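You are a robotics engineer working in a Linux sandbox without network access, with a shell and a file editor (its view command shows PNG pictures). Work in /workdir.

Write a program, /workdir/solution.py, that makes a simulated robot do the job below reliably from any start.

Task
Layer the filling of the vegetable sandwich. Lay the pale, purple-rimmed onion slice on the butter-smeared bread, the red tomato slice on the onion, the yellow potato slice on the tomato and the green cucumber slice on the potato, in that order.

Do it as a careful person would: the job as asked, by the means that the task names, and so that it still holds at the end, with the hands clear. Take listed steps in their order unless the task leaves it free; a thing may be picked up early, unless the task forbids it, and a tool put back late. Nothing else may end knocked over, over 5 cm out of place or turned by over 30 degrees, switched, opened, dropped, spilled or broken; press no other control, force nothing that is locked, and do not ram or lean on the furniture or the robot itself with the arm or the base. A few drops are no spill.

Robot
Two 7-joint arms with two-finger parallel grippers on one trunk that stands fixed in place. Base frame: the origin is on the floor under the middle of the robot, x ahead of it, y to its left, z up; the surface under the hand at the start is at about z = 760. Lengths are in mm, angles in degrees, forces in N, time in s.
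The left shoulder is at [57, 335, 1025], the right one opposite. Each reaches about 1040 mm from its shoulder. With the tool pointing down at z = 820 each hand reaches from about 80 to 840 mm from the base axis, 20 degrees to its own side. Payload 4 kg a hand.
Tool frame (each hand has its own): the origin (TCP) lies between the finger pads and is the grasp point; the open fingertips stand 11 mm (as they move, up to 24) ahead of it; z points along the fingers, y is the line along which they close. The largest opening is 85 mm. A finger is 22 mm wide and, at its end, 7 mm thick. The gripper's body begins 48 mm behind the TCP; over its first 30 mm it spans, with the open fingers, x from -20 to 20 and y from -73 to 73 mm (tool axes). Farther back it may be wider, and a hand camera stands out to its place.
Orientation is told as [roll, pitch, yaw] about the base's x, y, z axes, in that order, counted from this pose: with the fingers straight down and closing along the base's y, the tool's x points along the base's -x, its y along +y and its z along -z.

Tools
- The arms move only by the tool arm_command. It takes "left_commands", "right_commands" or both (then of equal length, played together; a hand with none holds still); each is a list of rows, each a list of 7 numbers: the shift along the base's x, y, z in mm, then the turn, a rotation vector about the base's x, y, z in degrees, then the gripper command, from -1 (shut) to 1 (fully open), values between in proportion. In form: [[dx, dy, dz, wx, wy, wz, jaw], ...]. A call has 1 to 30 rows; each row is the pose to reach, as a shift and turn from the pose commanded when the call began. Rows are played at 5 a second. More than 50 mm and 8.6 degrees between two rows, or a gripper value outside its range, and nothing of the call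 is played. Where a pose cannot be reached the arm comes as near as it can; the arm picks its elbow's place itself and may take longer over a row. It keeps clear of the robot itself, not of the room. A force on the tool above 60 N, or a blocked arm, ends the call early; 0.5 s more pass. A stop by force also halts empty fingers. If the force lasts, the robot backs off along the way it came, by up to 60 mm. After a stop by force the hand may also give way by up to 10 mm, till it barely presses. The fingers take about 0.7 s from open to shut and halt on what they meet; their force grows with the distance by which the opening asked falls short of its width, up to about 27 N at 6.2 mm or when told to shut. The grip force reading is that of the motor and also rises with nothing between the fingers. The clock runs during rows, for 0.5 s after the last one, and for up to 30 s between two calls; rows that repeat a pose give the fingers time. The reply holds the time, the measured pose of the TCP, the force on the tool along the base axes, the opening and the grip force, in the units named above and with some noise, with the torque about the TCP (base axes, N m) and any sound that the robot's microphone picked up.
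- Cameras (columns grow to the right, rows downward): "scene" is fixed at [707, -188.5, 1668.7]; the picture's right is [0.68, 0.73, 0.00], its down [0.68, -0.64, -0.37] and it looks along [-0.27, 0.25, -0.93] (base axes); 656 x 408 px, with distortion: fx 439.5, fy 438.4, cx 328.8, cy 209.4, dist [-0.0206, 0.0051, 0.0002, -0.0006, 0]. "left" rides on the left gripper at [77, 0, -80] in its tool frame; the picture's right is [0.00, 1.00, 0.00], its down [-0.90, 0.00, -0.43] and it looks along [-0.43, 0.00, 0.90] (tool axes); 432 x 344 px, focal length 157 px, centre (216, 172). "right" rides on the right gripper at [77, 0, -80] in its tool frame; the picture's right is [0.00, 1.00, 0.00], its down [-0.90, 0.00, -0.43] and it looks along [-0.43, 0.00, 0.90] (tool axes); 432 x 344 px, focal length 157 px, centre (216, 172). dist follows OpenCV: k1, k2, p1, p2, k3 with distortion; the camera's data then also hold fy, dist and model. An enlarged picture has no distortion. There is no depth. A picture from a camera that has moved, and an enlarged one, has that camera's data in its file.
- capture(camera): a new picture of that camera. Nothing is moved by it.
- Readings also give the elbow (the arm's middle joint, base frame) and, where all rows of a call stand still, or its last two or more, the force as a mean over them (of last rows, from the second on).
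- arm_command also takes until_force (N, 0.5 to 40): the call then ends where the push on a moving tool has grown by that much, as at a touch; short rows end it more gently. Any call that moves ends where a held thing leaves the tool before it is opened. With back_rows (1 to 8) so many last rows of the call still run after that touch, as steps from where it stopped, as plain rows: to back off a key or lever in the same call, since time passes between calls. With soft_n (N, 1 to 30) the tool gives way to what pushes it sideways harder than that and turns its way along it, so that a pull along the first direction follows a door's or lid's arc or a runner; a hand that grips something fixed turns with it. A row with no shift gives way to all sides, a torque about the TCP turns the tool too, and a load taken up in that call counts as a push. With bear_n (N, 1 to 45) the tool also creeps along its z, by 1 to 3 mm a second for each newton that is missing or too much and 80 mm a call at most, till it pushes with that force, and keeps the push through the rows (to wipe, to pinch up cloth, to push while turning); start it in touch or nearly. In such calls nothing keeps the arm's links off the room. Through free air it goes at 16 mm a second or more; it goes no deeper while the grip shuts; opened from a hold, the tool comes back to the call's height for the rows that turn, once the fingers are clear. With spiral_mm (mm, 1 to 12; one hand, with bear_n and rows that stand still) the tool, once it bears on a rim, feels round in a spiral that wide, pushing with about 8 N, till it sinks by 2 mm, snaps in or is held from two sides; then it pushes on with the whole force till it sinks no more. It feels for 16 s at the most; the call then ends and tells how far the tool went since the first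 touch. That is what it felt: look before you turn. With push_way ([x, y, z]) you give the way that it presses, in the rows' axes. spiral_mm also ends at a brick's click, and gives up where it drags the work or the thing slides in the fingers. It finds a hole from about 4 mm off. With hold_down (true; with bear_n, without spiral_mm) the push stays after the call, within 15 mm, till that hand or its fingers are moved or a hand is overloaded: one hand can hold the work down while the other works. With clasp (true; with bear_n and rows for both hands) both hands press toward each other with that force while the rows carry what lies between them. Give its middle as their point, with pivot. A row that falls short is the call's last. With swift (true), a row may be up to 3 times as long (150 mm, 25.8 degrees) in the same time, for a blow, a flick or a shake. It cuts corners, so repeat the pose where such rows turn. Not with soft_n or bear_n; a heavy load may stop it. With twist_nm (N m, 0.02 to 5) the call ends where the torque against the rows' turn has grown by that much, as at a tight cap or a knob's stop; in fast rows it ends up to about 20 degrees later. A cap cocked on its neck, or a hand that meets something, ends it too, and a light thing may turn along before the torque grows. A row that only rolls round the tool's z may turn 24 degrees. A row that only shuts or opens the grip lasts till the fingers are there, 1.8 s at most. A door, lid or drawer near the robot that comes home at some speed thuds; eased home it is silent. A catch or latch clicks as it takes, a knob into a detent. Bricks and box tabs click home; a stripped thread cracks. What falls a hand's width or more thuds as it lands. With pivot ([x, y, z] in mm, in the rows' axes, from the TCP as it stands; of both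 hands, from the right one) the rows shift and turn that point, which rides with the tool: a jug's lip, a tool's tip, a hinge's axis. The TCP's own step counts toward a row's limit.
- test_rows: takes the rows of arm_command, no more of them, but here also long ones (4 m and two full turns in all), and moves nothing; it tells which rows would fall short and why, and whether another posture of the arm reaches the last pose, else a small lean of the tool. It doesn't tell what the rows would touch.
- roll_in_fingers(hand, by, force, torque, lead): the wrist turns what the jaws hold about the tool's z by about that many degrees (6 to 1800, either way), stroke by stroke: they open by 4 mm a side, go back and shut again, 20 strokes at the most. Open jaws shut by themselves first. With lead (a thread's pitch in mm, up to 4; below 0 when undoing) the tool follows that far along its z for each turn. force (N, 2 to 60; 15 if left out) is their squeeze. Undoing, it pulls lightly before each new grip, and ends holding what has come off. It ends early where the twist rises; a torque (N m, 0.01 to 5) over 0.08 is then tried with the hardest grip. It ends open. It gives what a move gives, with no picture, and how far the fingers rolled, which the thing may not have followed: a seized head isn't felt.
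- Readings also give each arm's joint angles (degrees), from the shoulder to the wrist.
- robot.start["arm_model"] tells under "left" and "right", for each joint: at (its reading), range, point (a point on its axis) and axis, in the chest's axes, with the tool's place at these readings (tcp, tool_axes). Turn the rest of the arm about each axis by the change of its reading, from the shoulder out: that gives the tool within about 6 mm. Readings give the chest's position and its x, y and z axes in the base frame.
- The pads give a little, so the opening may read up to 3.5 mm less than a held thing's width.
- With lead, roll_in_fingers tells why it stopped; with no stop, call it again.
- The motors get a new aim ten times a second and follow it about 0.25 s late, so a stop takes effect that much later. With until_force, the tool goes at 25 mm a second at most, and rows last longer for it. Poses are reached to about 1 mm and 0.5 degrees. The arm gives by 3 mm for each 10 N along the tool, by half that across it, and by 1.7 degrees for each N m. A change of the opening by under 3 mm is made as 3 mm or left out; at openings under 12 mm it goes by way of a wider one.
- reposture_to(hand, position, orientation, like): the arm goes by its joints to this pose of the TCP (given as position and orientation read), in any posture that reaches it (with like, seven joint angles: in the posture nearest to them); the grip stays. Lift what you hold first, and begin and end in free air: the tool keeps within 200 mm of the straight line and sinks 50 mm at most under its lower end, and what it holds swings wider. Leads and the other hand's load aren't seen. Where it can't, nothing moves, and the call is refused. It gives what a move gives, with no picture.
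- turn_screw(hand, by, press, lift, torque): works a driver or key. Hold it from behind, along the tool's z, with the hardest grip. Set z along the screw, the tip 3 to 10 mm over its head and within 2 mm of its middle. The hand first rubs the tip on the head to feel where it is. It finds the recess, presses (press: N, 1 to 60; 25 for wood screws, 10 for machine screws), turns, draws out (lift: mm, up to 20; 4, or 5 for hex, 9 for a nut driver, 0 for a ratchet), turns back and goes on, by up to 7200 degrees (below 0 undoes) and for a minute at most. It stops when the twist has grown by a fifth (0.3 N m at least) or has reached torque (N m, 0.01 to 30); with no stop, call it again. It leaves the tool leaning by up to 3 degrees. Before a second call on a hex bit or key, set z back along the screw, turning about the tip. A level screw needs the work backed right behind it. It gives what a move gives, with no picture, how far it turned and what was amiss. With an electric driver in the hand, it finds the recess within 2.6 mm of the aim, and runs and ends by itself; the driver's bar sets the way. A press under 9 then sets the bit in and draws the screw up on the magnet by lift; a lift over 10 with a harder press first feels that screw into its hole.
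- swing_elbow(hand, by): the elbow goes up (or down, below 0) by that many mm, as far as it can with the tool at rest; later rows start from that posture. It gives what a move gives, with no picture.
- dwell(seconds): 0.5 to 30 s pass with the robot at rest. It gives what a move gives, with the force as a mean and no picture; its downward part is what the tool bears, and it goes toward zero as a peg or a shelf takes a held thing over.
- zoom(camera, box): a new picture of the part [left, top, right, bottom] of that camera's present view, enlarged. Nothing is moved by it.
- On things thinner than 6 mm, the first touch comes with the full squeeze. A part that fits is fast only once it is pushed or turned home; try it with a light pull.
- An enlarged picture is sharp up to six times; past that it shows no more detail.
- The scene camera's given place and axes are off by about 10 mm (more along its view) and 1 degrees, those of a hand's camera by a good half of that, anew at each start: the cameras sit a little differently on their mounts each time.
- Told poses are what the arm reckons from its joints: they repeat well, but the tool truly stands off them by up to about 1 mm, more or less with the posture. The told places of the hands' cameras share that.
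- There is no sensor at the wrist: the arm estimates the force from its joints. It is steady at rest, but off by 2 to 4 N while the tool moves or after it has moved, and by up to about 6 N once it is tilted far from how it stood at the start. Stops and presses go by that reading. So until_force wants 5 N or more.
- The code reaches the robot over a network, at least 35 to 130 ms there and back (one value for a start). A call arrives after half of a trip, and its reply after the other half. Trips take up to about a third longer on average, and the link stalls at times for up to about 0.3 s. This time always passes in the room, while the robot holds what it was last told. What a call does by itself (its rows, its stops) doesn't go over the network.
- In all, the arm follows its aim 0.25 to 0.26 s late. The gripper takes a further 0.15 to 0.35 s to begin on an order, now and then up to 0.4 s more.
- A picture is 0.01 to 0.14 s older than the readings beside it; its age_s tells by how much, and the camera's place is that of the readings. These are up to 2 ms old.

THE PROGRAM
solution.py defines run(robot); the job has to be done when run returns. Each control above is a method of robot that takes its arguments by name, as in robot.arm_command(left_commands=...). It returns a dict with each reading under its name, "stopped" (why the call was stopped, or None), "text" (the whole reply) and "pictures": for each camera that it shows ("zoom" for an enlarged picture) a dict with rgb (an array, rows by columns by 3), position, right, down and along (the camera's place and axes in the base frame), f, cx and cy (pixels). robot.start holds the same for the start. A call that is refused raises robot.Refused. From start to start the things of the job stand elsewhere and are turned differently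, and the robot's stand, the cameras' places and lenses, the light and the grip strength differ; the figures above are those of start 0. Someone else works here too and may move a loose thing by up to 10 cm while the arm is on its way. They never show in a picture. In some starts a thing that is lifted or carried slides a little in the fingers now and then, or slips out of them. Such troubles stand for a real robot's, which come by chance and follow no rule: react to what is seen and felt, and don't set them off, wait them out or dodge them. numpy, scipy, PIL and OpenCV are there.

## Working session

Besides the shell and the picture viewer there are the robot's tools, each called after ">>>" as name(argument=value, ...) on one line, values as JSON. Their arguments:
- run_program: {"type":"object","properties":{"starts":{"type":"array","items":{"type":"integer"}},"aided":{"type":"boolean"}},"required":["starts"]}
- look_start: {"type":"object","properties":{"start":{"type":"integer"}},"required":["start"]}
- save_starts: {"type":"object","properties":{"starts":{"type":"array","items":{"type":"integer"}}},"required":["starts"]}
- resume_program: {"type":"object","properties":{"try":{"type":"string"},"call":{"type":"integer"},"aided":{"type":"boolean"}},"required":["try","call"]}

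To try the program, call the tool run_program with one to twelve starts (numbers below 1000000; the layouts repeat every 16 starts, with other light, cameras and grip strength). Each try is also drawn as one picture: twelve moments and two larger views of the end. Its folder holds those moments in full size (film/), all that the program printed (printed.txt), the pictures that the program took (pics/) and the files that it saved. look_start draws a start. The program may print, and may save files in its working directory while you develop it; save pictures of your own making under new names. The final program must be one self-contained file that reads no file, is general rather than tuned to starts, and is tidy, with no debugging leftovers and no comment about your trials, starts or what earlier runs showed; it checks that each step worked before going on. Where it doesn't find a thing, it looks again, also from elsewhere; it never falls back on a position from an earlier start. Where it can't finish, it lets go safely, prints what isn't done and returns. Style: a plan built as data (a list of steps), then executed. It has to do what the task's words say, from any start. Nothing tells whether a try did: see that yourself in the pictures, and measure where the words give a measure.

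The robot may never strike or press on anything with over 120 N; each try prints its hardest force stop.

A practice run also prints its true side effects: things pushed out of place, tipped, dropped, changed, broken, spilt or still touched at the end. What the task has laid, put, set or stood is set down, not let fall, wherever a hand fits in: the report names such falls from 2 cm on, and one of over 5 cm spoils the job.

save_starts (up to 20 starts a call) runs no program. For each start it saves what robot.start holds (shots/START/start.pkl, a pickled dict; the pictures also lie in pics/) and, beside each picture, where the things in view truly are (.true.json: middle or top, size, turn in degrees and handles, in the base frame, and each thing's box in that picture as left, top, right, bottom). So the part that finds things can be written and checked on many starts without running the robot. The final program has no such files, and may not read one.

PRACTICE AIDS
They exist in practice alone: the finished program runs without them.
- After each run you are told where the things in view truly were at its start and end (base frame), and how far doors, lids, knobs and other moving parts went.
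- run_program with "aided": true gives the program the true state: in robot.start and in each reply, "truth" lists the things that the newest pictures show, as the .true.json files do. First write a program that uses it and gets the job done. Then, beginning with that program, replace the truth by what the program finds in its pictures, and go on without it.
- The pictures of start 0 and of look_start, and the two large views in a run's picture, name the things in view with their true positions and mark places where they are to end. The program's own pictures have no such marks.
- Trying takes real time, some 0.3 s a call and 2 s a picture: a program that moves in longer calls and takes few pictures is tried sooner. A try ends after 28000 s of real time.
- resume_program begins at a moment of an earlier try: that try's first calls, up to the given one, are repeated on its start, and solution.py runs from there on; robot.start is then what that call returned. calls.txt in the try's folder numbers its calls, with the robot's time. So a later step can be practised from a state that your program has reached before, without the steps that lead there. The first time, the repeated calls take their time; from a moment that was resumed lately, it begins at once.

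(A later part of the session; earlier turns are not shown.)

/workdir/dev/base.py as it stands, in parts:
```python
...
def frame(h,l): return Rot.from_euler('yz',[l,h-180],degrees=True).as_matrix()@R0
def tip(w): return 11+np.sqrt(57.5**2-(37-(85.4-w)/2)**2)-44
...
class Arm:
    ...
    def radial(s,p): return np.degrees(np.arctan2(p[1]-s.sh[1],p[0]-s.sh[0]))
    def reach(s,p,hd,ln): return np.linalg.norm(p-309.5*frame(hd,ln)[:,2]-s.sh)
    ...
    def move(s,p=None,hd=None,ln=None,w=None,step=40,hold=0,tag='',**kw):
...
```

>>> run_program(starts=[0,7,8,13], aided=true)

```text
start 0: the program ran to its end; ended at 295 s after 196 calls; force stops 0; side effects: potato slice broken; picture: runs/010_start0/film.png
truly, at the start (base frame, mm): onion slice middle [714.0, 34.0, 764.0], turned -94.0 degrees; butter-smeared bread slice middle [462.0, -33.0, 786.0]; tomato slice middle [595.0, 128.0, 764.0], turned -18.0 degrees; boiled potato slice middle [424.0, 117.0, 764.0], turned -96.0 degrees; cucumber slice middle [796.0, -19.0, 763.0], turned 112.0 degrees; steel butter spoon middle [453.0, -231.0, 766.0], turned 77.0 degrees; bread slice middle [448.0, -38.0, 773.0]; steel plate of salad slices middle [490.0, 405.0, 769.0], turned -90.0 degrees; speckled side plate middle [446.0, -41.0, 769.0], turned -90.0 degrees; tomato ketchup bottle flip lid middle [825.0, -350.0, 960.0], turned to -0.0 degrees (shut 0.0, open 150.0); tomato ketchup bottle middle [825.0, -350.0, 858.0], turned -98.0 degrees; tiny steel salt bowl middle [802.0, -255.0, 774.0], turned -90.0 degrees; lunch box lid middle [680.0, -523.0, 827.0], turned to -0.0 degrees (shut 0.0, open 105.0); block of soft butter middle [785.0, 261.0, 777.0]; steel butter dish middle [785.0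, 260.0, 767.0], turned -90.0 degrees; small steel dip bowl middle [838.0, -150.0, 778.0], turned -90.0 degrees
truly, at the end (base frame, mm): onion slice middle [460.0, -32.0, 795.0], turned -103.0 degrees; butter-smeared bread slice middle [462.0, -33.0, 785.0]; tomato slice middle [462.0, -34.0, 803.0], turned -50.0 degrees; boiled potato slice middle [464.0, -34.0, 812.0], turned -97.0 degrees; cucumber slice middle [465.0, -35.0, 819.0], turned 106.0 degrees; steel plate of salad slices middle [490.0, 405.0, 769.0], turned -90.0 degrees; steel butter spoon middle [453.0, -231.0, 766.0], turned 77.0 degrees; lunch box lid middle [680.0, -523.0, 827.0], turned to -0.0 degrees (shut 0.0, open 105.0); steel plate of onion and potato middle [490.0, 660.0, 769.0], turned -90.0 degrees; lunch box middle [680.0, -520.0, 782.0], turned -2.0 degrees
truly, parts that move: tomato ketchup bottle flip lid turns from 0 (shut) to 150 (open) degrees: -0 at the start, -0 to -0 on the way, -0 at the end; lunch box lid turns from 0 (shut) to 105 (open) degrees: -0 at the start, -0 to -0 on the way, -0 at the end
Done: onion, tomato, potato and cucumber lie on the buttered bread in that order.

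start 7: the program ran to its end; ended at 291 s after 186 calls; force stops 0; side effects: none; picture: runs/010_start7/film.png
truly, at the start (base frame, mm): onion slice middle [652.0, -626.0, 764.0], turned -59.0 degrees; butter-smeared bread slice middle [586.0, -349.0, 786.0]; tomato slice middle [794.0, -383.0, 764.0], turned -36.0 degrees; boiled potato slice middle [712.0, -398.0, 764.0], turned 138.0 degrees; cucumber slice middle [749.0, -611.0, 763.0], turned -173.0 degrees; steel butter spoon middle [440.0, -483.0, 766.0], turned 32.0 degrees; bread slice middle [573.0, -344.0, 773.0]; speckled side plate middle [570.0, -344.0, 769.0], turned -135.0 degrees; lunch box lid middle [394.0, -850.0, 827.0], turned to -0.0 degrees (shut 0.0, open 105.0); lunch box middle [396.0, -848.0, 782.0], turned -47.0 degrees; tomato ketchup bottle flip lid middle [619.0, -830.0, 960.0], turned to -0.0 degrees (shut 0.0, open 150.0)
truly, at the end (base frame, mm): onion slice middle [586.0, -347.0, 796.0], turned -55.0 degrees; butter-smeared bread slice middle [586.0, -349.0, 786.0]; tomato slice middle [586.0, -349.0, 803.0], turned -82.0 degrees; boiled potato slice middle [584.0, -348.0, 812.0], turned 161.0 degrees; cucumber slice middle [585.0, -346.0, 819.0], turned -122.0 degrees; steel butter spoon middle [440.0, -483.0, 766.0], turned 32.0 degrees; bread slice middle [573.0, -344.0, 773.0]; speckled side plate middle [570.0, -344.0, 769.0], turned -135.0 degrees
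truly, parts that move: lunch box lid turns from 0 (shut) to 105 (open) degrees: -0 at the start, -0 to -0 on the way, -0 at the end; tomato ketchup bottle flip lid turns from 0 (shut) to 150 (open) degrees: -0 at the start, -0 to -0 on the way, -0 at the end; dial turns from 0 (shut) to 355 (open) degrees: 0 at the start, 0 to 0 on the way, 0 at the end
Done: onion, tomato, potato and cucumber lie on the buttered bread in that order.

start 8: the program ran to its end; ended at 316 s after 200 calls; force stops 0; side effects: none; picture: runs/010_start8/film.png
truly, at the start (base frame, mm): onion slice middle [810.0, -53.0, 764.0], turned 111.0 degrees; butter-smeared bread slice middle [462.0, -83.0, 786.0]; tomato slice middle [590.0, 156.0, 764.0], turned -96.0 degrees; boiled potato slice middle [583.0, -67.0, 764.0], turned -90.0 degrees; cucumber slice middle [835.0, -126.0, 763.0], turned -13.0 degrees; steel butter spoon middle [453.0, -281.0, 766.0], turned 77.0 degrees; bread slice middle [448.0, -88.0, 773.0]; speckled side plate middle [446.0, -91.0, 769.0], turned -90.0 degrees; steel plate of salad slices middle [490.0, 355.0, 769.0], turned -90.0 degrees; block of soft butter middle [785.0, 211.0, 777.0]; steel butter dish middle [785.0, 210.0, 767.0], turned -90.0 degrees; tomato ketchup bottle flip lid middle [825.0, -400.0, 960.0], turned to -0.0 degrees (shut 0.0, open 150.0); steel bowl of green chutney middle [828.0, 50.0, 782.0], turned -90.0 degrees; tiny steel salt bowl middle [802.0, -305.0, 774.0], turned -90.0 degrees; tomato ketchup bottle middle [825.0, -400.0, 858.0], turned -98.0 degrees; bread slice middle [762.0, 418.0, 786.0]
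truly, at the end (base frame, mm): onion slice middle [462.0, -82.0, 796.0], turned 133.0 degrees; butter-smeared bread slice middle [462.0, -83.0, 786.0]; tomato slice middle [461.0, -85.0, 803.0], turned -114.0 degrees; boiled potato slice middle [460.0, -85.0, 812.0], turned -65.0 degrees; cucumber slice middle [461.0, -84.0, 819.0], turned 44.0 degrees; steel plate of salad slices middle [490.0, 355.0, 769.0], turned -90.0 degrees; steel butter spoon middle [453.0, -281.0, 766.0], turned 77.0 degrees; steel plate of onion and potato middle [490.0, 610.0, 769.0], turned -90.0 degrees; lunch box lid middle [680.0, -573.0, 827.0], turned to -0.0 degrees (shut 0.0, open 105.0); bread slice middle [448.0, -88.0, 773.0]; speckled side plate middle [446.0, -91.0, 769.0], turned -90.0 degrees; lunch box middle [680.0, -570.0, 782.0], turned -2.0 degrees
truly, parts that move: tomato ketchup bottle flip lid turns from 0 (shut) to 150 (open) degrees: -0 at the start, -0 to -0 on the way, -0 at the end; lunch box lid turns from 0 (shut) to 105 (open) degrees: -0 at the start, -0 to -0 on the way, -0 at the end
Done: onion, tomato, potato and cucumber lie on the buttered bread in that order.

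start 13: the program ran to its end; ended at 68 s after 41 calls; force stops 0; side effects: none; picture: runs/010_start13/film.png
truly, at the start (base frame, mm): onion slice middle [742.0, -416.0, 764.0], turned -125.0 degrees; butter-smeared bread slice middle [512.0, -83.0, 786.0]; tomato slice middle [801.0, -55.0, 764.0], turned 154.0 degrees; boiled potato slice middle [705.0, 167.0, 764.0], turned -124.0 degrees; cucumber slice middle [656.0, 6.0, 763.0], turned -93.0 degrees; steel butter spoon middle [503.0, -281.0, 766.0], turned 77.0 degrees; steel plate of salad slices middle [540.0, 355.0, 769.0], turned -90.0 degrees; bread slice middle [498.0, -88.0, 773.0]; speckled side plate middle [496.0, -91.0, 769.0], turned -90.0 degrees; block of soft butter middle [835.0, 211.0, 777.0]; steel butter dish middle [835.0, 210.0, 767.0], turned -90.0 degrees; tomato ketchup bottle flip lid middle [875.0, -400.0, 960.0], turned to -0.0 degrees (shut 0.0, open 150.0); steel bowl of green chutney middle [878.0, 50.0, 782.0], turned -90.0 degrees
truly, at the end (base frame, mm): onion slice middle [742.0, -416.0, 764.0], turned -125.0 degrees; butter-smeared bread slice middle [512.0, -83.0, 786.0]; tomato slice middle [801.0, -55.0, 764.0], turned 154.0 degrees; boiled potato slice middle [705.0, 167.0, 764.0], turned -124.0 degrees; cucumber slice middle [656.0, 6.0, 763.0], turned -93.0 degrees; lunch box lid middle [730.0, -573.0, 827.0], turned to -0.0 degrees (shut 0.0, open 105.0); tomato ketchup bottle flip lid middle [875.0, -400.0, 960.0], turned to -0.0 degrees (shut 0.0, open 150.0); lunch box middle [730.0, -570.0, 782.0], turned -2.0 degrees; tomato ketchup bottle middle [875.0, -400.0, 858.0], turned -98.0 degrees; steel plate of salad slices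 middle [540.0, 355.0, 769.0], turned -90.0 degrees; kitchen timer middle [890.0, -530.0, 777.0], turned -90.0 degrees; sandwich press switch middle [721.0, -735.0, 788.0], turned to -7.0 degrees (shut -7.0, open 7.0); tiny steel salt bowl middle [852.0, -305.0, 774.0], turned -90.0 degrees; steel butter spoon middle [503.0, -281.0, 766.0], turned 77.0 degrees; steel plate of onion and potato middle [540.0, 610.0, 769.0], turned -90.0 degrees; sandwich press lid middle [607.0, -845.0, 853.0], turned to -0.0 degrees (shut 0.0, open 100.0)
truly, parts that move: tomato ketchup bottle flip lid turns from 0 (shut) to 150 (open) degrees: -0 at the start, -0 to -0 on the way, -0 at the end; lunch box lid turns from 0 (shut) to 105 (open) degrees: -0 at the start, -0 to -0 on the way, -0 at the end; sandwich press switch turns from -7 (shut) to 7 (open) degrees: -7 at the start, -7 to -7 on the way, -7 at the end; sandwich press lid turns from 0 (shut) to 100 (open) degrees: -0 at the start, -0 to -0 on the way, -0 at the end
pick onion: row 1 steps farther than a row can; nothing moved
pick onion: row 1 steps farther than a row can; nothing moved
pick onion: row 1 steps farther than a row can; nothing moved
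pick onion: row 1 steps farther than a row can; nothing moved
pick onion: row 1 steps farther than a row can; nothing moved
pick onion: row 1 steps farther than a row can; nothing moved
pick onion: row 1 steps farther than a row can; nothing moved
withdraw: row 1 steps farther than a row can; nothing moved
withdraw: row 1 steps farther than a row can; nothing moved
withdraw: row 1 steps farther than a row can; nothing moved
Not done: the onion is not laid, the tomato is not laid, the potato is not laid, the cucumber is not laid
```

```bash
cd /workdir && cut -c1-170 runs/010_start0/log.txt; echo; cut -c1-220 runs/010_start13/log.txt | head -30; grep -h -E "PINCH|jaw|STOP|SHORT|carry|grasp" runs/010_start{7,8}/log.txt | cut -c1-150
```

```text
   0.0 == survey try 0
  14.4  leads {'bread': ([438.0, -33.0], [-24.0, 0.0, 0.0], 2), 'onion': ([697.0, 29.0], [-17.2, -5.4, 0.0], 2), 'tomato': ([589.0, 123.0], [-6.0, -4.8, 0.0], 2), 'potato
  14.4 == check bread try 0
  30.4  sight left bread [465.0, -29.3, 792.0] err [3.0, 3.7, 0.0] cam z 1042.0 lean 0.0
  55.6    mount 7 [3.57, 1.69, -1.79, -0.27, 0.29, -0.02] [460.6, -31.4, 792.4] miss 0.10
  55.6    mount 7 [3.58, 1.67, -1.76, -0.28, 0.29, -0.03] [460.7, -31.6, 792.4] miss 0.09
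  55.6    mount 7 [3.59, 1.66, -1.75, -0.28, 0.29, -0.03] [460.7, -31.9, 792.4] miss 0.09
  55.6  measure bread ([460.7, -31.9, 792.4], 'err', [-1.3, 1.1, 0.4], 'grad', [0.0, 0.0], False)
  55.6 == pick onion try 0
  59.9  sight left onion [715.4, 34.2, 767.0] err [1.4, 0.2, 0.0] cam z 989.0 lean 0.0
  64.8  measure onion ([715.4, 34.1, 767.7], 'err', [1.4, 0.1, 0.7], 'grad', [-0.0, 0.0], [45.5, 49.0])
  64.8  grasp left onion turn -10 lean 2 tilt 0
  83.2      jaw 44.9 45.7 0.4
  87.5    PINCH True vision 45.6 asked 44.9 read 45.7 gf 0.7
  89.4    hold [0.6, -0.3, 16.2] err [0.3, 0.4, -0.4] gf 0.3 w 45.7 tilt 0
  89.4 == lay onion try 0
  96.2    carry top 844.8 goal [413.7, 10.4, 833.6]
  96.2    hold [0.8, -0.5, 16.2] err [0.4, -0.5, -0.7] gf 0.4 w 45.7 tilt 0
 102.5    set down at [460.8, -31.7, 792.4] err [-1.2, 1.3, 0.4]
 102.5 == check onion try 0
 105.0  sight left onion [461.2, -32.7, 801.2] err [1.2, -0.7, 2.2] cam z 1023.0 lean 0.0
 110.0  measure onion ([461.2, -32.6, 799.7], 'err', [1.2, -0.6, 0.7], 'grad', [0.01, 0.01], [45.0, 48.4])
 110.0 == pick tomato try 0
 114.7  sight left tomato [594.6, 128.7, 768.0] err [-0.4, 0.7, 0.0] cam z 990.0 lean 0.0
 119.7  measure tomato ([594.8, 128.3, 769.3], 'err', [-0.2, 0.3, 1.3], 'grad', [0.05, 0.02], [46.2, 51.3])
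 119.7  grasp left tomato turn 10 lean 0 tilt 0
 131.6      jaw 49.9 50.0 0.2
 134.3      jaw 49.0 49.3 0.5
 140.8      jaw 48.1 48.2 1.1
 145.1    PINCH True vision 48.8 asked 48.1 read 49.0 gf 1.0
 147.0    hold [2.0, 0.2, 14.6] err [-1.3, -0.2, -1.0] gf 0.9 w 48.2 tilt 0
 147.0 == lay tomato try 0
 152.1    carry top 840.5 goal [414.0, 10.6, 840.3]
 152.1    hold [1.8, -0.3, 14.6] err [-1.2, 1.1, -0.2] gf 0.4 w 48.2 tilt 0
 158.4    set down at [461.1, -32.4, 799.7] err [1.1, -0.4, 0.7]
 158.4 == check tomato try 0
 161.0  sight left tomato [462.1, -33.4, 809.7] err [-0.9, 0.6, 1.7] cam z 1032.0 lean 0.0
 165.9  measure tomato ([462.0, -33.2, 807.8], 'err', [-1.0, 0.8, -0.2], 'grad', [0.03, -0.03], [47.3, 50.7])
 165.9 == pick potato try 0
 170.1  sight left potato [424.2, 118.3, 768.0] err [0.2, 1.3, 0.0] cam z 990.0 lean 0.0
 174.9  measure potato ([424.3, 118.3, 768.8], 'err', [0.3, 1.3, 0.8], 'grad', [-0.01, -0.0], [39.9, 49.0])
 174.9  grasp left potato turn -10 lean 0 tilt 0
 192.9      jaw 39.2 39.6 0.9
 200.4    STOP arm_command stopped in row 3 (left hand): the held thing left the tool; the commanded pose is now the 
 200.4      jaw 38.3 40.0 1.0
 207.2      jaw 40.7 40.3 0.2
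 208.4      jaw 36.5 36.7 0.8
 212.6    PINCH True vision 39.9 asked 36.5 read 36.7 gf 1.0
 214.6    hold [-1.9, -0.1, 16.1] err [0.7, 0.7, 0.1] gf 1.2 w 36.7 tilt 0
 214.6 == lay potato try 0
 218.3    carry top 849.9 goal [417.5, 7.1, 849.9]
 218.3    hold [-4.9, 1.7, 16.1] err [-2.6, 0.9, -0.9] gf 1.2 w 36.7 tilt 0
 224.6    set down at [462.0, -33.3, 807.8] err [-1.0, 0.7, -0.2]
 224.6 == check potato try 0
 227.4  sight left potato [464.6, -33.3, 817.0] err [0.6, 0.7, 1.0] cam z 1040.0 lean 0.0
 232.4  measure potato ([464.5, -33.4, 812.9], 'err', [0.5, 0.6, -3.1], 'grad', [0.02, -0.05], [40.0, 48.6])
 232.4 == pick cucumber try 0
 237.9  sight left cucumber [796.3, -17.8, 766.0] err [0.3, 1.2, 0.0] cam z 988.0 lean 8.0
 242.9  measure cucumber ([796.2, -18.0, 766.4], 'err', [0.2, 1.0, 0.4], 'grad', [0.0, 0.01], [35.3, 38.3])
 242.9  grasp left cucumber turn -10 lean 20 tilt 0
 260.5      jaw 34.6 35.3 1.1
 264.8    PINCH True vision 35.3 asked 34.6 read 35.3 gf 0.7
 266.8    hold [-6.1, -0.1, 20.0] err [0.6, 1.1, 0.2] gf 0.7 w 35.3 tilt 0
 266.8 == lay cucumber try 0
 274.9    carry top 857.8 goal [417.6, 8.8, 857.8]
 274.9    hold [-6.6, -0.2, 19.8] err [0.1, 1.2, 0.0] gf 0.3 w 35.3 tilt 0
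 281.1    set down at [464.9, -33.7, 812.9] err [0.9, 0.3, -3.1]
 281.1 == check cucumber try 0
 283.6  sight left cucumber [465.1, -34.6, 820.6] err [0.1, 0.4, -1.4] cam z 1043.0 lean 0.0
 288.7  measure cucumber ([465.0, -34.3, 820.9], 'err', [-0.0, 0.7, -1.1], 'grad', [-0.07, 0.03], [35.4, 36.2])
 288.7 == withdraw try 0

   0.0 == survey try 0
  14.6  leads {'bread': ([516.0, -78.0], [4.0, 5.0, 0.0], 2), 'onion': ([750.0, -418.0], [7.6, -2.0, 0.0], 2), 'tomato': ([809.0, -44.0], [8.0, 11.0, 0.0], 2), 'potato': ([688.0, 167.0], [-17.0, 0.2, 0.0], 2), 'cucumber'
  14.6 == check bread try 0
  30.1  sight right bread [504.0, -76.6, 792.0] err [-8.0, 6.4, 0.0] cam z 1071.0 lean 0.0
  52.5    mount 7 [2.66, -4.2, 8.83, -0.08, 0.19, -0.27] [505.4, -79.4, 792.0] miss 0.25
  52.5    mount 7 [2.63, -4.15, 8.84, -0.06, 0.2, -0.27] [505.4, -79.4, 792.1] miss 0.25
  52.5    mount 7 [2.62, -4.14, 8.85, -0.05, 0.2, -0.27] [505.3, -79.5, 792.0] miss 0.25
  52.5  measure bread ([505.3, -79.5, 792.0], 'err', [-6.7, 3.5, 0.0], 'grad', [0.0, 0.0], False)
  52.5 == pick onion try 0
  57.7  sight right onion [742.3, -417.3, 767.0] err [0.3, -1.3, 0.0] cam z 1059.0 lean 0.0
  63.7    SHORT right [656.0, -492.7, 1014.2] -6.884054001579836 0.0 by 10.8 [-175.4, -62.9, -86.2, 42.3, -73.8, 112.0, 34.6]
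  63.7  measure onion ([742.2, -417.2, 767.3], 'err', [0.2, -1.2, 0.3], 'grad', [-0.0, 0.0], [45.3, 49.1])
  63.7  grasp right onion turn 110 lean 0 tilt 0
  66.8 == pick onion try 1
  66.8 == pick onion try 2
  66.8 == pick onion try 3
  66.8 == pick onion try 4
  66.8 == pick onion try 5
  66.8 == pick onion try 6
  66.8 == withdraw try 6
  66.8 == withdraw try 6
  66.8 == withdraw try 6
  62.0  grasp right onion turn 20 lean 0 tilt 0
  80.6      jaw 44.7 45.5 0.4
  84.9    PINCH True vision 45.4 asked 44.7 read 45.5 gf 0.2
  95.4    carry top 917.0 goal [522.4, -346.7, 833.3]
 120.3  grasp right tomato turn 50 lean 5 tilt 0
 138.1      jaw 47.5 47.5 0.9
 142.4    PINCH True vision 48.2 asked 47.5 read 48.1 gf 0.8
 152.1    carry top 914.5 goal [521.5, -348.2, 841.4]
 174.7  grasp right potato turn -20 lean 0 tilt 0
 192.0      jaw 43.2 43.9 0.2
 193.2      jaw 46.5 46.8 0.2
 195.0    STOP arm_command stopped in row 3 (right hand): the held thing left the tool; the commanded pose is now the
 198.2      jaw 42.3 42.5 0.2
 200.8      jaw 41.4 41.6 0.3
 205.1    PINCH True vision 43.9 asked 41.4 read 41.6 gf 0.6
 213.8    carry top 917.0 goal [524.0, -347.5, 849.2]
 238.5  grasp right cucumber turn -30 lean 5 tilt 0
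 256.7      jaw 37.3 38.0 1.4
 261.0    PINCH True vision 38.0 asked 37.3 read 38.0 gf 0.9
 272.2    carry top 920.5 goal [519.2, -346.8, 857.0]
  62.5  grasp right onion turn -10 lean 16 tilt 0
  72.4      jaw 50.9 51.1 0.2
  75.5      jaw 50.0 50.3 0.2
  77.1      jaw 45.8 46.4 0.3
  81.2    PINCH True vision 45.6 asked 45.8 read 46.4 gf 0.4
  92.2    carry top 855.1 goal [407.2, -115.5, 835.7]
 147.0  grasp left tomato turn -10 lean 0 tilt 0
 161.8      jaw 47.6 47.6 0.7
 168.5      jaw 46.7 46.8 1.3
 172.7    PINCH True vision 47.4 asked 46.7 read 46.8 gf 1.2
 180.2    carry top 840.5 goal [418.4, -37.6, 840.5]
 210.4  grasp right potato turn -20 lean 0 tilt 0
 224.5      jaw 44.2 44.9 0.6
 228.7    PINCH True vision 44.0 asked 44.2 read 44.9 gf 0.6
 235.1    carry top 847.1 goal [405.3, -118.2, 847.1]
 259.7  grasp right cucumber turn -40 lean 23 tilt 0
 275.8      jaw 36.3 36.7 0.3
 282.5      jaw 35.4 36.3 1.4
 286.7    PINCH True vision 36.1 asked 35.4 read 36.3 gf 1.5
 297.6    carry top 859.1 goal [405.6, -117.0, 859.1]
```

```bash
cd /workdir && grep -h "GRIP" runs/007_start*/printed.txt runs/006_start0/printed.txt | sed 's/np.float64//g' | cut -c1-330; echo; cat dev/e4.py | head -40; head -c 2500 runs/008_start6/printed.txt; echo; grep -n "left the tool" -B3 -A3 runs/010_start0/calls.txt | cut -c1-260 | head -30
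```

```text
GRIP onion slice [(48.5, 48.0, 0.1), (47.6, 48.0, 0.0), (46.7, 47.2, 0.1), (45.8, 46.4, 0.3), (44.9, 45.1, 0.1), (44.0, 44.5, 0.9), (43.4, 44.0, 1.1)]
GRIP tomato slice [(50.5, 50.4, 0.0), (49.6, 49.6, 0.7), (49.0, 48.0, 1.9)]
GRIP boiled potato slice [(44.5, 44.5, 0.1), (43.6, 43.2, 0.0), (42.7, 43.2, 0.0), (41.8, 42.4, 0.0), (40.9, 41.6, 0.9), (40.3, 40.8, 0.5), (39.7, 40.3, 2.0)]
GRIP cucumber slice [(37.5, 37.6, 0.5), (36.9, 37.1, 1.3)]
GRIP onion slice [(48.5, 48.4, 0.1), (47.6, 48.4, 0.0), (46.7, 47.3, 0.1), (45.8, 46.7, 0.6), (45.2, 45.5, 0.1), (44.3, 44.7, 0.7), (43.7, 44.4, 1.7), (43.1, 46.1, 0.1), (42.2, 42.3, 0.9), (41.6, 42.0, 1.8), (41.0, 42.0, 2.6)]
GRIP tomato slice [(50.5, 50.5, 0.0), (49.6, 49.9, 1.0), (49.0, 49.3, 1.5), (48.4, 48.7, 2.2)]
GRIP boiled potato slice [(44.5, 44.4, 0.1), (43.6, 43.2, 0.1), (42.7, 42.3, 0.1), (41.8, 42.3, 0.1), (40.9, 41.2, 0.1), (40.0, 40.3, 0.0), (39.1, 39.7, 1.3), (38.5, 39.1, 1.7), (37.9, 38.9, 2.0), (37.3, 38.0, 4.5)]
GRIP cucumber slice [(37.5, 37.7, 1.3), (36.9, 37.1, 2.2)]
GRIP onion slice [(48.5, 48.0, 0.1), (47.6, 48.0, 0.1), (46.7, 47.2, 0.0), (45.8, 46.1, 0.0), (44.9, 45.6, 0.3), (44.0, 47.2, 0.0), (43.1, 43.5, 1.0), (42.5, 43.2, 1.8)]
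GRIP tomato slice [(50.5, 50.4, 0.1), (49.6, 49.3, 0.0), (48.7, 49.3, 0.0), (47.8, 48.3, 0.1), (46.9, 46.1, 1.9)]
GRIP boiled potato slice [(44.5, 44.8, 1.5), (43.9, 44.8, 2.5)]
GRIP cucumber slice [(37.5, 38.1, 0.8), (36.9, 37.1, 0.1), (36.0, 36.0, 0.0), (35.1, 35.2, 0.0), (34.2, 34.4, 1.3), (33.6, 33.9, 1.5), (33.0, 33.6, 2.2)]
GRIP onion slice [(48.5, 48.7, 1.6), (47.9, 48.7, 1.7), (47.3, 46.8, 18.2)]
GRIP tomato slice [(50.5, 50.9, 1.0), (49.9, 50.9, 0.9), (49.3, 49.2, 0.0), (48.4, 48.0, 0.0), (47.5, 48.0, 0.0), (46.6, 47.3, 0.1), (45.7, 46.8, 0.7), (45.1, 45.1, 0.1), (44.2, 44.4, 0.1), (43.3, 43.2, 0.0), (42.4, 42.7, 1.4), (41.8, 42.0, 1.1), (41.2, 41.3, 0.1), (40.3, 40.3, 0.0), (39.4, 39.6, 1.1), (38.8, 39.1, 1.3), (38.2, 
GRIP boiled potato slice [(44.5, 44.4, 0.4), (43.9, 44.9, 0.3), (43.0, 43.7, 0.0), (42.1, 42.5, 0.2), (41.2, 41.5, 0.1), (40.3, 40.8, 0.2), (39.4, 39.6, 0.1), (38.5, 38.9, 0.1), (37.6, 37.9, 0.5), (37.0, 37.2, 1.1), (36.4, 36.7, 1.6), (35.8, 36.5, 2.3), (35.2, 36.0, 4.4)]
GRIP cucumber slice [(37.5, 37.2, 0.1), (36.6, 36.5, 0.0), (35.7, 35.5, 0.4), (35.1, 36.0, 0.4), (34.5, 34.3, 0.1), (33.6, 33.6, 0.1), (32.7, 32.9, 0.7), (32.1, 32.9, 0.2), (31.2, 31.7, 4.6)]

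def run(robot):
    h='left'
    def g(ws,shift=0.):
        t=g.t
        r=robot.arm_command(left_commands=[[0,0,shift,0,0,0,w/42.5-1] for w in ws]); g.t=r['time_s']
        return '%.1f>%.1f/%.1f(%.1fs)%s'%(ws[-1],r['left_grip_width'],r['left_finger_force'],g.t-t,'S' if r['stopped'] else '')
    def dw():
        r=robot.dwell(seconds=0.5); g.t=r['time_s']; return '~%.1f'%r['left_grip_width']
    g.t=0
    for rows,shift in ((1,0.),(4,0.),(4,0.3)):
        print('rows',rows,'shift',shift)
        for d in (0.5,1.2,2.0,2.8,3.05,3.3,3.7,4.2,4.8,5.5,6.2,8,12):
            o=[]
            for w in (45.,45.3):
                g([70]); o+=[g([w+d]*rows,shift),g([w]*rows,-shift),dw()]
            print(' d',d,*o)
    g([70]); print('ramp',g(list(np.arange(52,44.9,-.5))),dw())
    print('sweep',[ (g([w+3.05]),g([w]))[1] for w in np.arange(46,42,-.25)])
    print('.'*1500)
rows 1 shift 0.0
 d 0.5 45.5>45.1/0.1(1.4s) 45.0>45.1/0.1(0.8s) ~45.1 45.8>46.3/0.0(1.3s) 45.3>46.3/0.0(0.7s) ~46.3
 d 1.2 46.2>46.3/0.0(1.4s) 45.0>46.3/0.0(0.8s) ~46.3 46.5>46.3/0.0(1.4s) 45.3>46.3/0.0(0.8s) ~46.3
 d 2.0 47.0>47.3/0.0(1.2s) 45.0>44.4/0.0(1.3s) ~44.4 47.3>47.3/0.0(1.4s) 45.3>44.4/0.1(1.3s) ~44.4
 d 2.8 47.8>48.5/0.0(1.1s) 45.0>45.1/0.0(1.4s) ~45.1 48.1>48.5/0.0(1.1s) 45.3>45.1/0.0(1.3s) ~45.1
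 d 3.05 48.0>48.5/0.0(1.2s) 45.0>45.1/0.0(1.3s) ~45.1 48.3>48.5/0.0(1.4s) 45.3>45.1/0.0(1.3s) ~45.1
 d 3.3 48.3>48.5/0.1(1.2s) 45.0>45.1/0.0(1.4s) ~45.1 48.6>48.5/0.2(1.4s) 45.3>45.6/0.0(1.3s) ~45.6
 d 3.7 48.7>48.5/0.0(1.4s) 45.0>45.6/0.0(1.3s) ~45.6 49.0>49.7/0.1(1.2s) 45.3>45.6/0.1(1.3s) ~45.6
 d 4.2 49.2>49.7/0.0(1.2s) 45.0>45.6/0.0(1.2s) ~45.6 49.5>49.7/0.2(1.2s) 45.3>45.6/0.0(1.0s) ~45.6
 d 4.8 49.8>50.4/0.1(1.2s) 45.0>45.6/0.1(1.2s) ~45.6 50.1>50.4/0.0(1.2s) 45.3>45.6/0.0(1.2s) ~45.6
 d 5.5 50.5>50.4/0.1(1.4s) 45.0>45.6/0.1(1.1s) ~45.6 50.8>51.6/0.0(1.2s) 45.3>45.6/0.0(1.0s) ~45.6
 d 6.2 51.2>51.6/0.1(1.2s) 45.0>45.6/0.1(1.0s) ~45.6 51.5>51.6/0.1(1.2s) 45.3>45.6/0.1(1.2s) ~45.6
 d 8 53.0>53.5/0.1(1.4s) 45.0>45.6/0.1(1.0s) ~45.6 53.3>53.5/0.0(1.4s) 45.3>45.6/0.1(1.2s) ~45.6
 d 12 57.0>57.6/0.0(1.2s) 45.0>45.6/0.1(1.2s) ~45.6 57.3>57.6/0.0(1.2s) 45.3>45.6/0.1(1.2s) ~45.6
rows 4 shift 0.0
 d 0.5 45.5>45.6/0.0(1.8s) 45.0>45.6/0.0(1.4s) ~45.6 45.8>45.6/0.1(1.8s) 45.3>45.6/0.0(1.4s) ~45.6
 d 1.2 46.2>46.3/0.3(1.8s) 45.0>46.3/0.0(1.6s) ~46.3 46.5>46.3/0.1(1.8s) 45.3>46.3/0.1(1.4s) ~46.3
 d 2.0 47.0>47.5/0.1(2.0s) 45.0>44.4/0.1(1.4s) ~44.4 47.3>47.5/0.1(1.8s) 45.3>44.4/0.0(1.4s) ~44.4
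 d 2.8 47.8>47.5/0.0(1.8s) 45.0>44.4/0.2(1.4s) ~44.4 48.1>48.5/0.1(1.7s) 45.3>45.6/0.0(1.4s) ~45.6
 d 3.05 48.0>48.5/0.1(1.8s) 45.0>45.6/0.0(1.5s) ~45.6 48.3>48.5/0.1(1.8s) 45.3>45.6/0.0(1.4s) ~45.6
 d 3.3 48.3>48.7/0.0(2.0s) 45.0>44.9/0.0(1.4s) ~44.9 48.6>48.7/0.0(2.0s) 45.3>45.6/0.1(1.4s) ~45.6
 d 3.7 48.7>48.7/0.1(2.0s) 45.0>44.9/0.1(1.4s) ~44.9 49.0>48.7/0.0(2.0s) 45.3>45.6/0.0(1.4s) ~45.6
 d 4.2 49.2>49.7/0.1(1.8s) 45.0>44.9/0.0(1.6s) ~44.9 49.5>49.7/0.0(1.8s) 45.3>45.6/0.1(1.6s) ~45.6
 d 4.8 49.8>49.7/0.0(2.0s) 45.0>44.9/0.1(1.5s) ~44.9 50.1>50.9/0.1(1.8s) 45.3>45.6/0.0(1.6s) ~45.6
 d 5.5 50.5>50.9/0.0(1.8s) 45.0>44.9/0.0(1.8s) ~44.9 50.8>50.9/0.2(1.8s) 45.3>45.6/0.1(1.8s) ~45.6
 d 6.2 51.2>51.6/0.0(1.8s) 45.0>44.9/0.2(1.8s) ~44.9 51.5>51.6/0.1(1.8s) 45.3>45.6/0.0(1.6s) ~45.6
 d 8 53.0>52.8/0.0(2.0s) 45.0>44.9/0.1(1.8s) ~44.9 53.3>53.5/0.0(1.8s) 45.3>45.6/0.0(1.8s) 
```

```bash
cd /workdir && awk 'NR>=112 && NR<=142' runs/010_start0/calls.txt | cut -c1-200
```

```text
112 177.1 s arm_command
113 179.7 s arm_command
114 179.7 s zoom
115 180.9 s arm_command
116 182.5 s arm_command
117 183.4 s arm_command
118 185.0 s arm_command
119 186.2 s arm_command
120 187.7 s arm_command
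121 188.9 s arm_command
122 190.4 s arm_command
123 191.6 s arm_command
124 192.9 s arm_command
125 194.0 s dwell
126 195.0 s dwell
127 196.1 s dwell
128 197.1 s dwell
129 198.3 s arm_command
130 200.4 s arm_command
131 201.9 s arm_command
132 203.3 s arm_command
133 204.9 s arm_command
134 206.1 s arm_command
135 207.2 s arm_command
136 208.4 s arm_command
137 209.4 s dwell
138 210.5 s dwell
139 211.6 s dwell
140 212.6 s dwell
141 214.6 s arm_command
142 214.6 s zoom
```

```bash
cd /workdir && cat > dev/g0.py <<'EOF'
import numpy as np
class G:
    def __init__(s,robot,h,name): s.r=robot; s.h=h; s.n=name; s.f=open('log.txt','w'); s.last=robot.start
    def p(s,*a,end='\n'): print(*a,file=s.f,end=end); s.f.flush()
    def fmt(s,r): return '%.1f/%.1f'%(r[s.h+'_grip_width'],r[s.h+'_finger_force'])
    def go(s,ws,shift=(0,0,0)):
        r=s.last=s.r.arm_command(**{s.h+'_commands':[[*shift,0,0,0,w/42.5-1] for w in ws]})
        if r['stopped']: s.p('\n  STOP',r['stopped'])
        s.p('%.1f>%s'%(ws[-1],s.fmt(r)),end=' '); return r[s.h+'_finger_force']
    def dw(s,n,t=.5):
        o=[]
        for _ in range(n):
            r=s.last=s.r.dwell(seconds=t); s.p('~'+s.fmt(r),end=' '); o.append(r[s.h+'_finger_force'])
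        return np.mean(o)
    def truth(s):
        t=[t for t in s.last.get('truth',[]) if t['name']==s.n]
        s.p(t and {k:t[0][k] for k in ('centre','size','yaw','tilt')},s.last[s.h+'_ft_force'])
EOF
cat dev/g0.py > solution.py; cat >> solution.py <<'EOF'
def run(robot):
    g=G(robot,'left','boiled potato slice')
    g.p(robot.start['text']); g.truth()
    g.go([39.2]*3); g.dw(12); g.truth()
    for k in range(6):
        g.go([42.5]*3); g.go([39.2]*3); g.dw(3); g.truth()
    for w in (38.3,38.3,38.3,37.4,37.4,36.5,36.5):
        g.go([w+4.2]*3); g.go([w]*3); g.dw(3); g.truth()
    g.go([55]*3)
EOF
```

```text
(no output)
```

>>> resume_program(try="010_start0", call=123, aided=true)

```text
start 0: the program ran to its end; ended at 282 s after 79 calls; force stops 0; side effects: potato slice broken; picture: runs/011_start0/film.png
truly, at the start (base frame, mm): onion slice middle [714.0, 34.0, 764.0], turned -94.0 degrees; butter-smeared bread slice middle [462.0, -33.0, 786.0]; tomato slice middle [595.0, 128.0, 764.0], turned -18.0 degrees; boiled potato slice middle [424.0, 117.0, 764.0], turned -96.0 degrees; cucumber slice middle [796.0, -19.0, 763.0], turned 112.0 degrees; steel butter spoon middle [453.0, -231.0, 766.0], turned 77.0 degrees; bread slice middle [448.0, -38.0, 773.0]; steel plate of salad slices middle [490.0, 405.0, 769.0], turned -90.0 degrees; speckled side plate middle [446.0, -41.0, 769.0], turned -90.0 degrees; tomato ketchup bottle flip lid middle [825.0, -350.0, 960.0], turned to -0.0 degrees (shut 0.0, open 150.0); tomato ketchup bottle middle [825.0, -350.0, 858.0], turned -98.0 degrees; tiny steel salt bowl middle [802.0, -255.0, 774.0], turned -90.0 degrees; lunch box lid middle [680.0, -523.0, 827.0], turned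 to -0.0 degrees (shut 0.0, open 105.0); block of soft butter middle [785.0, 261.0, 777.0]; steel butter dish middle [785.0, 260.0, 767.0], turned -90.0 degrees; small steel dip bowl middle [838.0, -150.0, 778.0], turned -90.0 degrees
truly, at the end (base frame, mm): onion slice middle [460.0, -32.0, 796.0], turned -103.0 degrees; butter-smeared bread slice middle [462.0, -33.0, 786.0]; tomato slice middle [463.0, -34.0, 803.0], turned -50.0 degrees; boiled potato slice middle [424.0, 118.0, 764.0], turned -95.0 degrees; cucumber slice middle [796.0, -19.0, 763.0], turned 112.0 degrees; bread slice middle [448.0, -38.0, 773.0]; speckled side plate middle [446.0, -41.0, 769.0], turned -90.0 degrees; steel plate of salad slices middle [490.0, 405.0, 769.0], turned -90.0 degrees; steel butter spoon middle [453.0, -231.0, 766.0], turned 77.0 degrees; block of soft butter middle [785.0, 261.0, 777.0]; steel butter dish middle [785.0, 260.0, 767.0], turned -90.0 degrees; lunch box lid middle [680.0, -523.0, 827.0], turned to -0.0 degrees (shut 0.0, open 105.0); steel bowl of green chutney middle [828.0, 100.0, 782.0], turned -90.0 degrees; lunch box middle [680.0, -520.0, 782.0], turned -2.0 degrees
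truly, parts that move: tomato ketchup bottle flip lid turns from 0 (shut) to 150 (open) degrees: -0 at the start, -0 to -0 on the way, -0 at the end; lunch box lid turns from 0 (shut) to 105 (open) degrees: -0 at the start, -0 to -0 on the way, -0 at the end
```

```bash
cd /workdir && cat $(ls -d runs/* | tail -1)/log.txt | cut -c1-420
```

```text
time_s: 191.6
left_position: [426.9, 117.2, 784.8]
left_orientation: [0.2, 0.0, 139.8]
left_ft_force: [0.5, 0.3, -0.2]
left_mean force: [0.47, 0.52, -0.01]
left_ft_torque: [-0.1, 0.16, 0.06]
left_grip_width: 43.6
left_finger_force: 0.1
left_joint angles: [-114.1, -54.4, -116.3, 108.8, -59.2, 58.3, 65.5]
left_elbow: [188.1, 9.0, 1264.9]
right_position: [380.3, -409.7, 1050.3]
right_orientation: [-0.3, 30.0, -179.8]
right_ft_force: [1.0, -1.0, -0.8]
right_mean force: [0.85, -1.07, -0.81]
right_ft_torque: [0.0, -0.03, -0.02]
right_grip_width: 85.3
right_finger_force: 0.1
right_joint angles: [-72.3, -18.0, -31.3, 125.2, -37.0, 52.2, 59.3]
right_elbow: [14.0, -205.1, 1423.9]
left joints allow a turn about the tool's z of: [150.0, -250.0]
chest position: [-0.0, -0.1, 1024.6]
chest axes: [[1.0, 0.0, 0.0], [0.0, 1.0, 0.0], [0.0, 0.0, 1.0]]
{'centre': [425.0, 118.0, 764.0], 'size': [43.0, 46.0, 8.0], 'yaw': -96.0, 'tilt': 0} [0.5, 0.3, -0.2]
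39.2>39.6/0.2 ~39.6/0.1 ~39.6/0.6 ~39.6/0.4 ~39.6/0.4 ~39.6/0.3 ~39.6/0.7 ~39.6/0.3 ~39.6/0.7 ~39.6/0.5 ~39.6/0.5 ~39.6/0.1 ~39.6/0.5 {'centre': [425.0, 118.0, 764.0], 'size': [43.0, 46.0, 8.0], 'yaw': -96.0, 'tilt': 0} [0.6, 0.5, 0.1]
42.5>42.8/0.1 39.2>40.0/0.8 ~40.0/0.5 ~40.0/0.1 ~40.0/0.9 {'centre': [425.0, 118.0, 764.0], 'size': [43.0, 46.0, 8.0], 'yaw': -96.0, 'tilt': 0} [0.4, 0.5, 0.0]
42.5>42.8/0.0 39.2>39.6/1.1 ~39.6/1.1 ~39.6/1.5 ~39.6/0.6 {'centre': [425.0, 118.0, 764.0], 'size': [43.0, 46.0, 8.0], 'yaw': -96.0, 'tilt': 0} [0.6, 0.5, 0.3]
42.5>42.5/0.0 39.2>39.6/0.7 ~39.6/0.3 ~39.6/0.5 ~39.6/0.8 {'centre': [425.0, 118.0, 764.0], 'size': [43.0, 46.0, 8.0], 'yaw': -96.0, 'tilt': 0} [0.6, 0.3, 0.4]
42.5>42.5/0.1 39.2>40.0/0.2 ~40.0/0.2 ~40.0/0.6 ~40.0/1.0 {'centre': [425.0, 118.0, 764.0], 'size': [43.0, 46.0, 8.0], 'yaw': -96.0, 'tilt': 0} [0.6, 0.5, 0.1]
42.5>42.8/0.0 39.2>39.2/1.4 ~39.2/1.1 ~39.2/1.2 ~39.2/0.9 {'centre': [425.0, 118.0, 764.0], 'size': [43.0, 46.0, 8.0], 'yaw': -96.0, 'tilt': 0} [0.7, 0.4, 0.3]
42.5>42.5/0.1 39.2>39.6/0.4 ~39.6/0.6 ~39.6/0.7 ~39.6/1.2 {'centre': [424.0, 118.0, 764.0], 'size': [43.0, 46.0, 8.0], 'yaw': -95.0, 'tilt': 0} [-0.4, -0.9, 1.3]
42.5>42.5/0.1 
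  STOP stopped in row 3 (left hand): the held thing left the tool; the commanded pose is now the measured one
38.3>38.9/0.1 ~38.9/0.0 ~38.9/0.0 ~38.9/0.1 {'centre': [425.0, 118.0, 764.0], 'size': [43.0, 46.0, 8.0], 'yaw': -95.0, 'tilt': 0} [-0.6, -0.2, 0.9]
42.5>42.8/0.0 38.3>38.9/0.0 ~38.9/0.1 ~38.9/0.1 ~38.9/0.0 {'centre': [425.0, 118.0, 764.0], 'size': [43.0, 46.0, 8.0], 'yaw': -95.0, 'tilt': 0} [-0.4, -0.2, 1.0]
42.5>42.8/0.0 38.3>38.9/0.0 ~38.9/0.0 ~38.9/0.2 ~38.9/0.0 {'centre': [425.0, 118.0, 764.0], 'size': [43.0, 46.0, 8.0], 'yaw': -95.0, 'tilt': 0} [-0.5, -0.2, 1.1]
41.6>42.1/0.1 37.4>38.2/0.0 ~38.2/0.1 ~38.2/0.0 ~38.2/0.0 {'centre': [425.0, 118.0, 764.0], 'size': [43.0, 46.0, 8.0], 'yaw': -95.0, 'tilt': 0} [-0.5, -0.1, 0.8]
41.6>42.1/0.2 37.4>38.2/0.0 ~38.2/0.0 ~38.2/0.0 ~38.2/0.1 {'centre': [425.0, 118.0, 764.0], 'size': [43.0, 46.0, 8.0], 'yaw': -95.0, 'tilt': 0} [-0.8, -0.3, 1.2]
40.7>40.7/0.2 36.5>37.1/0.5 ~37.1/0.7 ~37.1/1.0 ~37.1/0.7 {'centre': [424.0, 118.0, 764.0], 'size': [43.0, 46.0, 8.0], 'yaw': -95.0, 'tilt': 0} [-0.7, -0.4, 1.1]
40.7>41.0/0.1 36.5>37.1/0.1 ~37.1/0.1 ~37.1/0.0 ~37.1/0.0 {'centre': [424.0, 118.0, 764.0], 'size': [43.0, 46.0, 8.0], 'yaw': -95.0, 'tilt': 0} [-0.5, -0.2, 1.1]
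55.0>55.1/0.1 
```

```bash
cd /workdir && grep -E "^(ramp|sweep)" runs/008_start6/printed.txt | cut -c1-700; ls runs/007_start3
cat dev/base.py > solution.py; cat >> solution.py <<'EOF'
NAMES=['onion slice','tomato slice','boiled potato slice','cucumber slice']
import builtins
def run(robot):
    f=open('log.txt','w'); out=builtins.print
    def P(*a,**k): out(*a,file=f,**k); f.flush()
    globals()['print']=lambda *a,**k:None
    arms={h:Arm(robot,h) for h in ('left','right')}
    T={t['name']:t for t in robot.start['truth']}
    for a in arms.values(): a.move([380,410 if a.h=='left' else -410,1050],0,30,85)
    seed=int(abs(robot.start['left_position'][0])*10)
    for i,name in enumerate(NAMES):
        if name not in T: continue
        stroke=(3.05,4.2,8.,3.05)[(seed+i)%4]
        t=T[name]; X=np.array([*t['centre'][:2],t['foot_top_z'][1]]); W=min(t['size'][:2])
        a=min(arms.values(),key=lambda a:np.linalg.norm((X-a.sh)[:2])); h=a.h
        hd=a.radial(X)
        for ln in range(0,36):
            R=frame(hd,ln); s=np.sin(np.radians(ln))
            p=np.array([X[0],X[1],761.2+11*s])-R[:,2]*tip(W-1)+R[:,0]*[1,1,0]*min(8,ln*0.8)
            if a.reach(p,hd,ln)<720: break
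        a.move([p[0],p[1],1000],hd,max(ln,15),max(t['size'][:2])+14); a.move(p+[0,0,20],hd,ln); a.move(p,step=6,hold=2); a.move(p,hold=1)
        def go(w):
            r=a.last=robot.arm_command(**{h+'_commands':[[0,0,0,0,0,0,w/42.5-1]]*3}); return r
        P('\n',name,'stroke',stroke,'lean',ln,end=': ')
        w=max(t['size'][:2])+4.; seen=0; n=0
        while w>W-8:
            s1=go(w+stroke)['stopped']; r=go(w); s2=r['stopped']
            if s2: go(w+stroke); r=go(w)
            F=[r[h+'_finger_force']]; V=[r[h+'_grip_width']]
            if F[0]>.12 or seen:
                for _ in range(5): r=a.last=robot.dwell(seconds=.5); F.append(r[h+'_finger_force']); V.append(r[h+'_grip_width'])
            m=np.mean(F)
            if m>.14 or seen: P('%.1f>%.1f/%.2f%s%s'%(w,np.mean(V),m,'s' if s1 else '','S' if s2 else ''),end=' ')
            if seen and m<.14:
                n+=1
                if n==3: P('DENT',end=''); break
            else: n=0
            if m>.25: seen=1
            if m>2.5: break
            w-=.5
        go(w+12); a.jaw=w+12; a.move(p+[0,0,40],step=10); a.move([p[0],p[1],1000],hd,max(ln,15)); a.move([380,410 if h=='left' else -410,1050],0,30,85)
EOF
```

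```text
ramp 45.0>46.1/0.0(4.1s) ~46.1
sweep ['46.0>46.1/0.1(1.3s)', '45.8>46.1/0.1(1.3s)', '45.5>46.1/0.0(1.3s)', '45.2>45.1/0.0(1.3s)', '45.0>45.1/0.0(1.3s)', '44.8>45.1/0.0(1.3s)', '44.5>45.1/0.1(1.3s)', '44.2>43.9/0.1(1.3s)', '44.0>43.9/0.0(1.3s)', '43.8>43.9/0.1(1.3s)', '43.5>43.9/0.1(1.3s)', '43.2>43.2/0.0(1.3s)', '43.0>43.2/0.1(1.2s)', '42.8>43.2/0.2(1.3s)', '42.5>43.2/0.1(1.3s)', '42.2>42.0/0.0(1.3s)']
calls.txt
data.pkl
film
film.png
pics
printed.txt
solution.py
```

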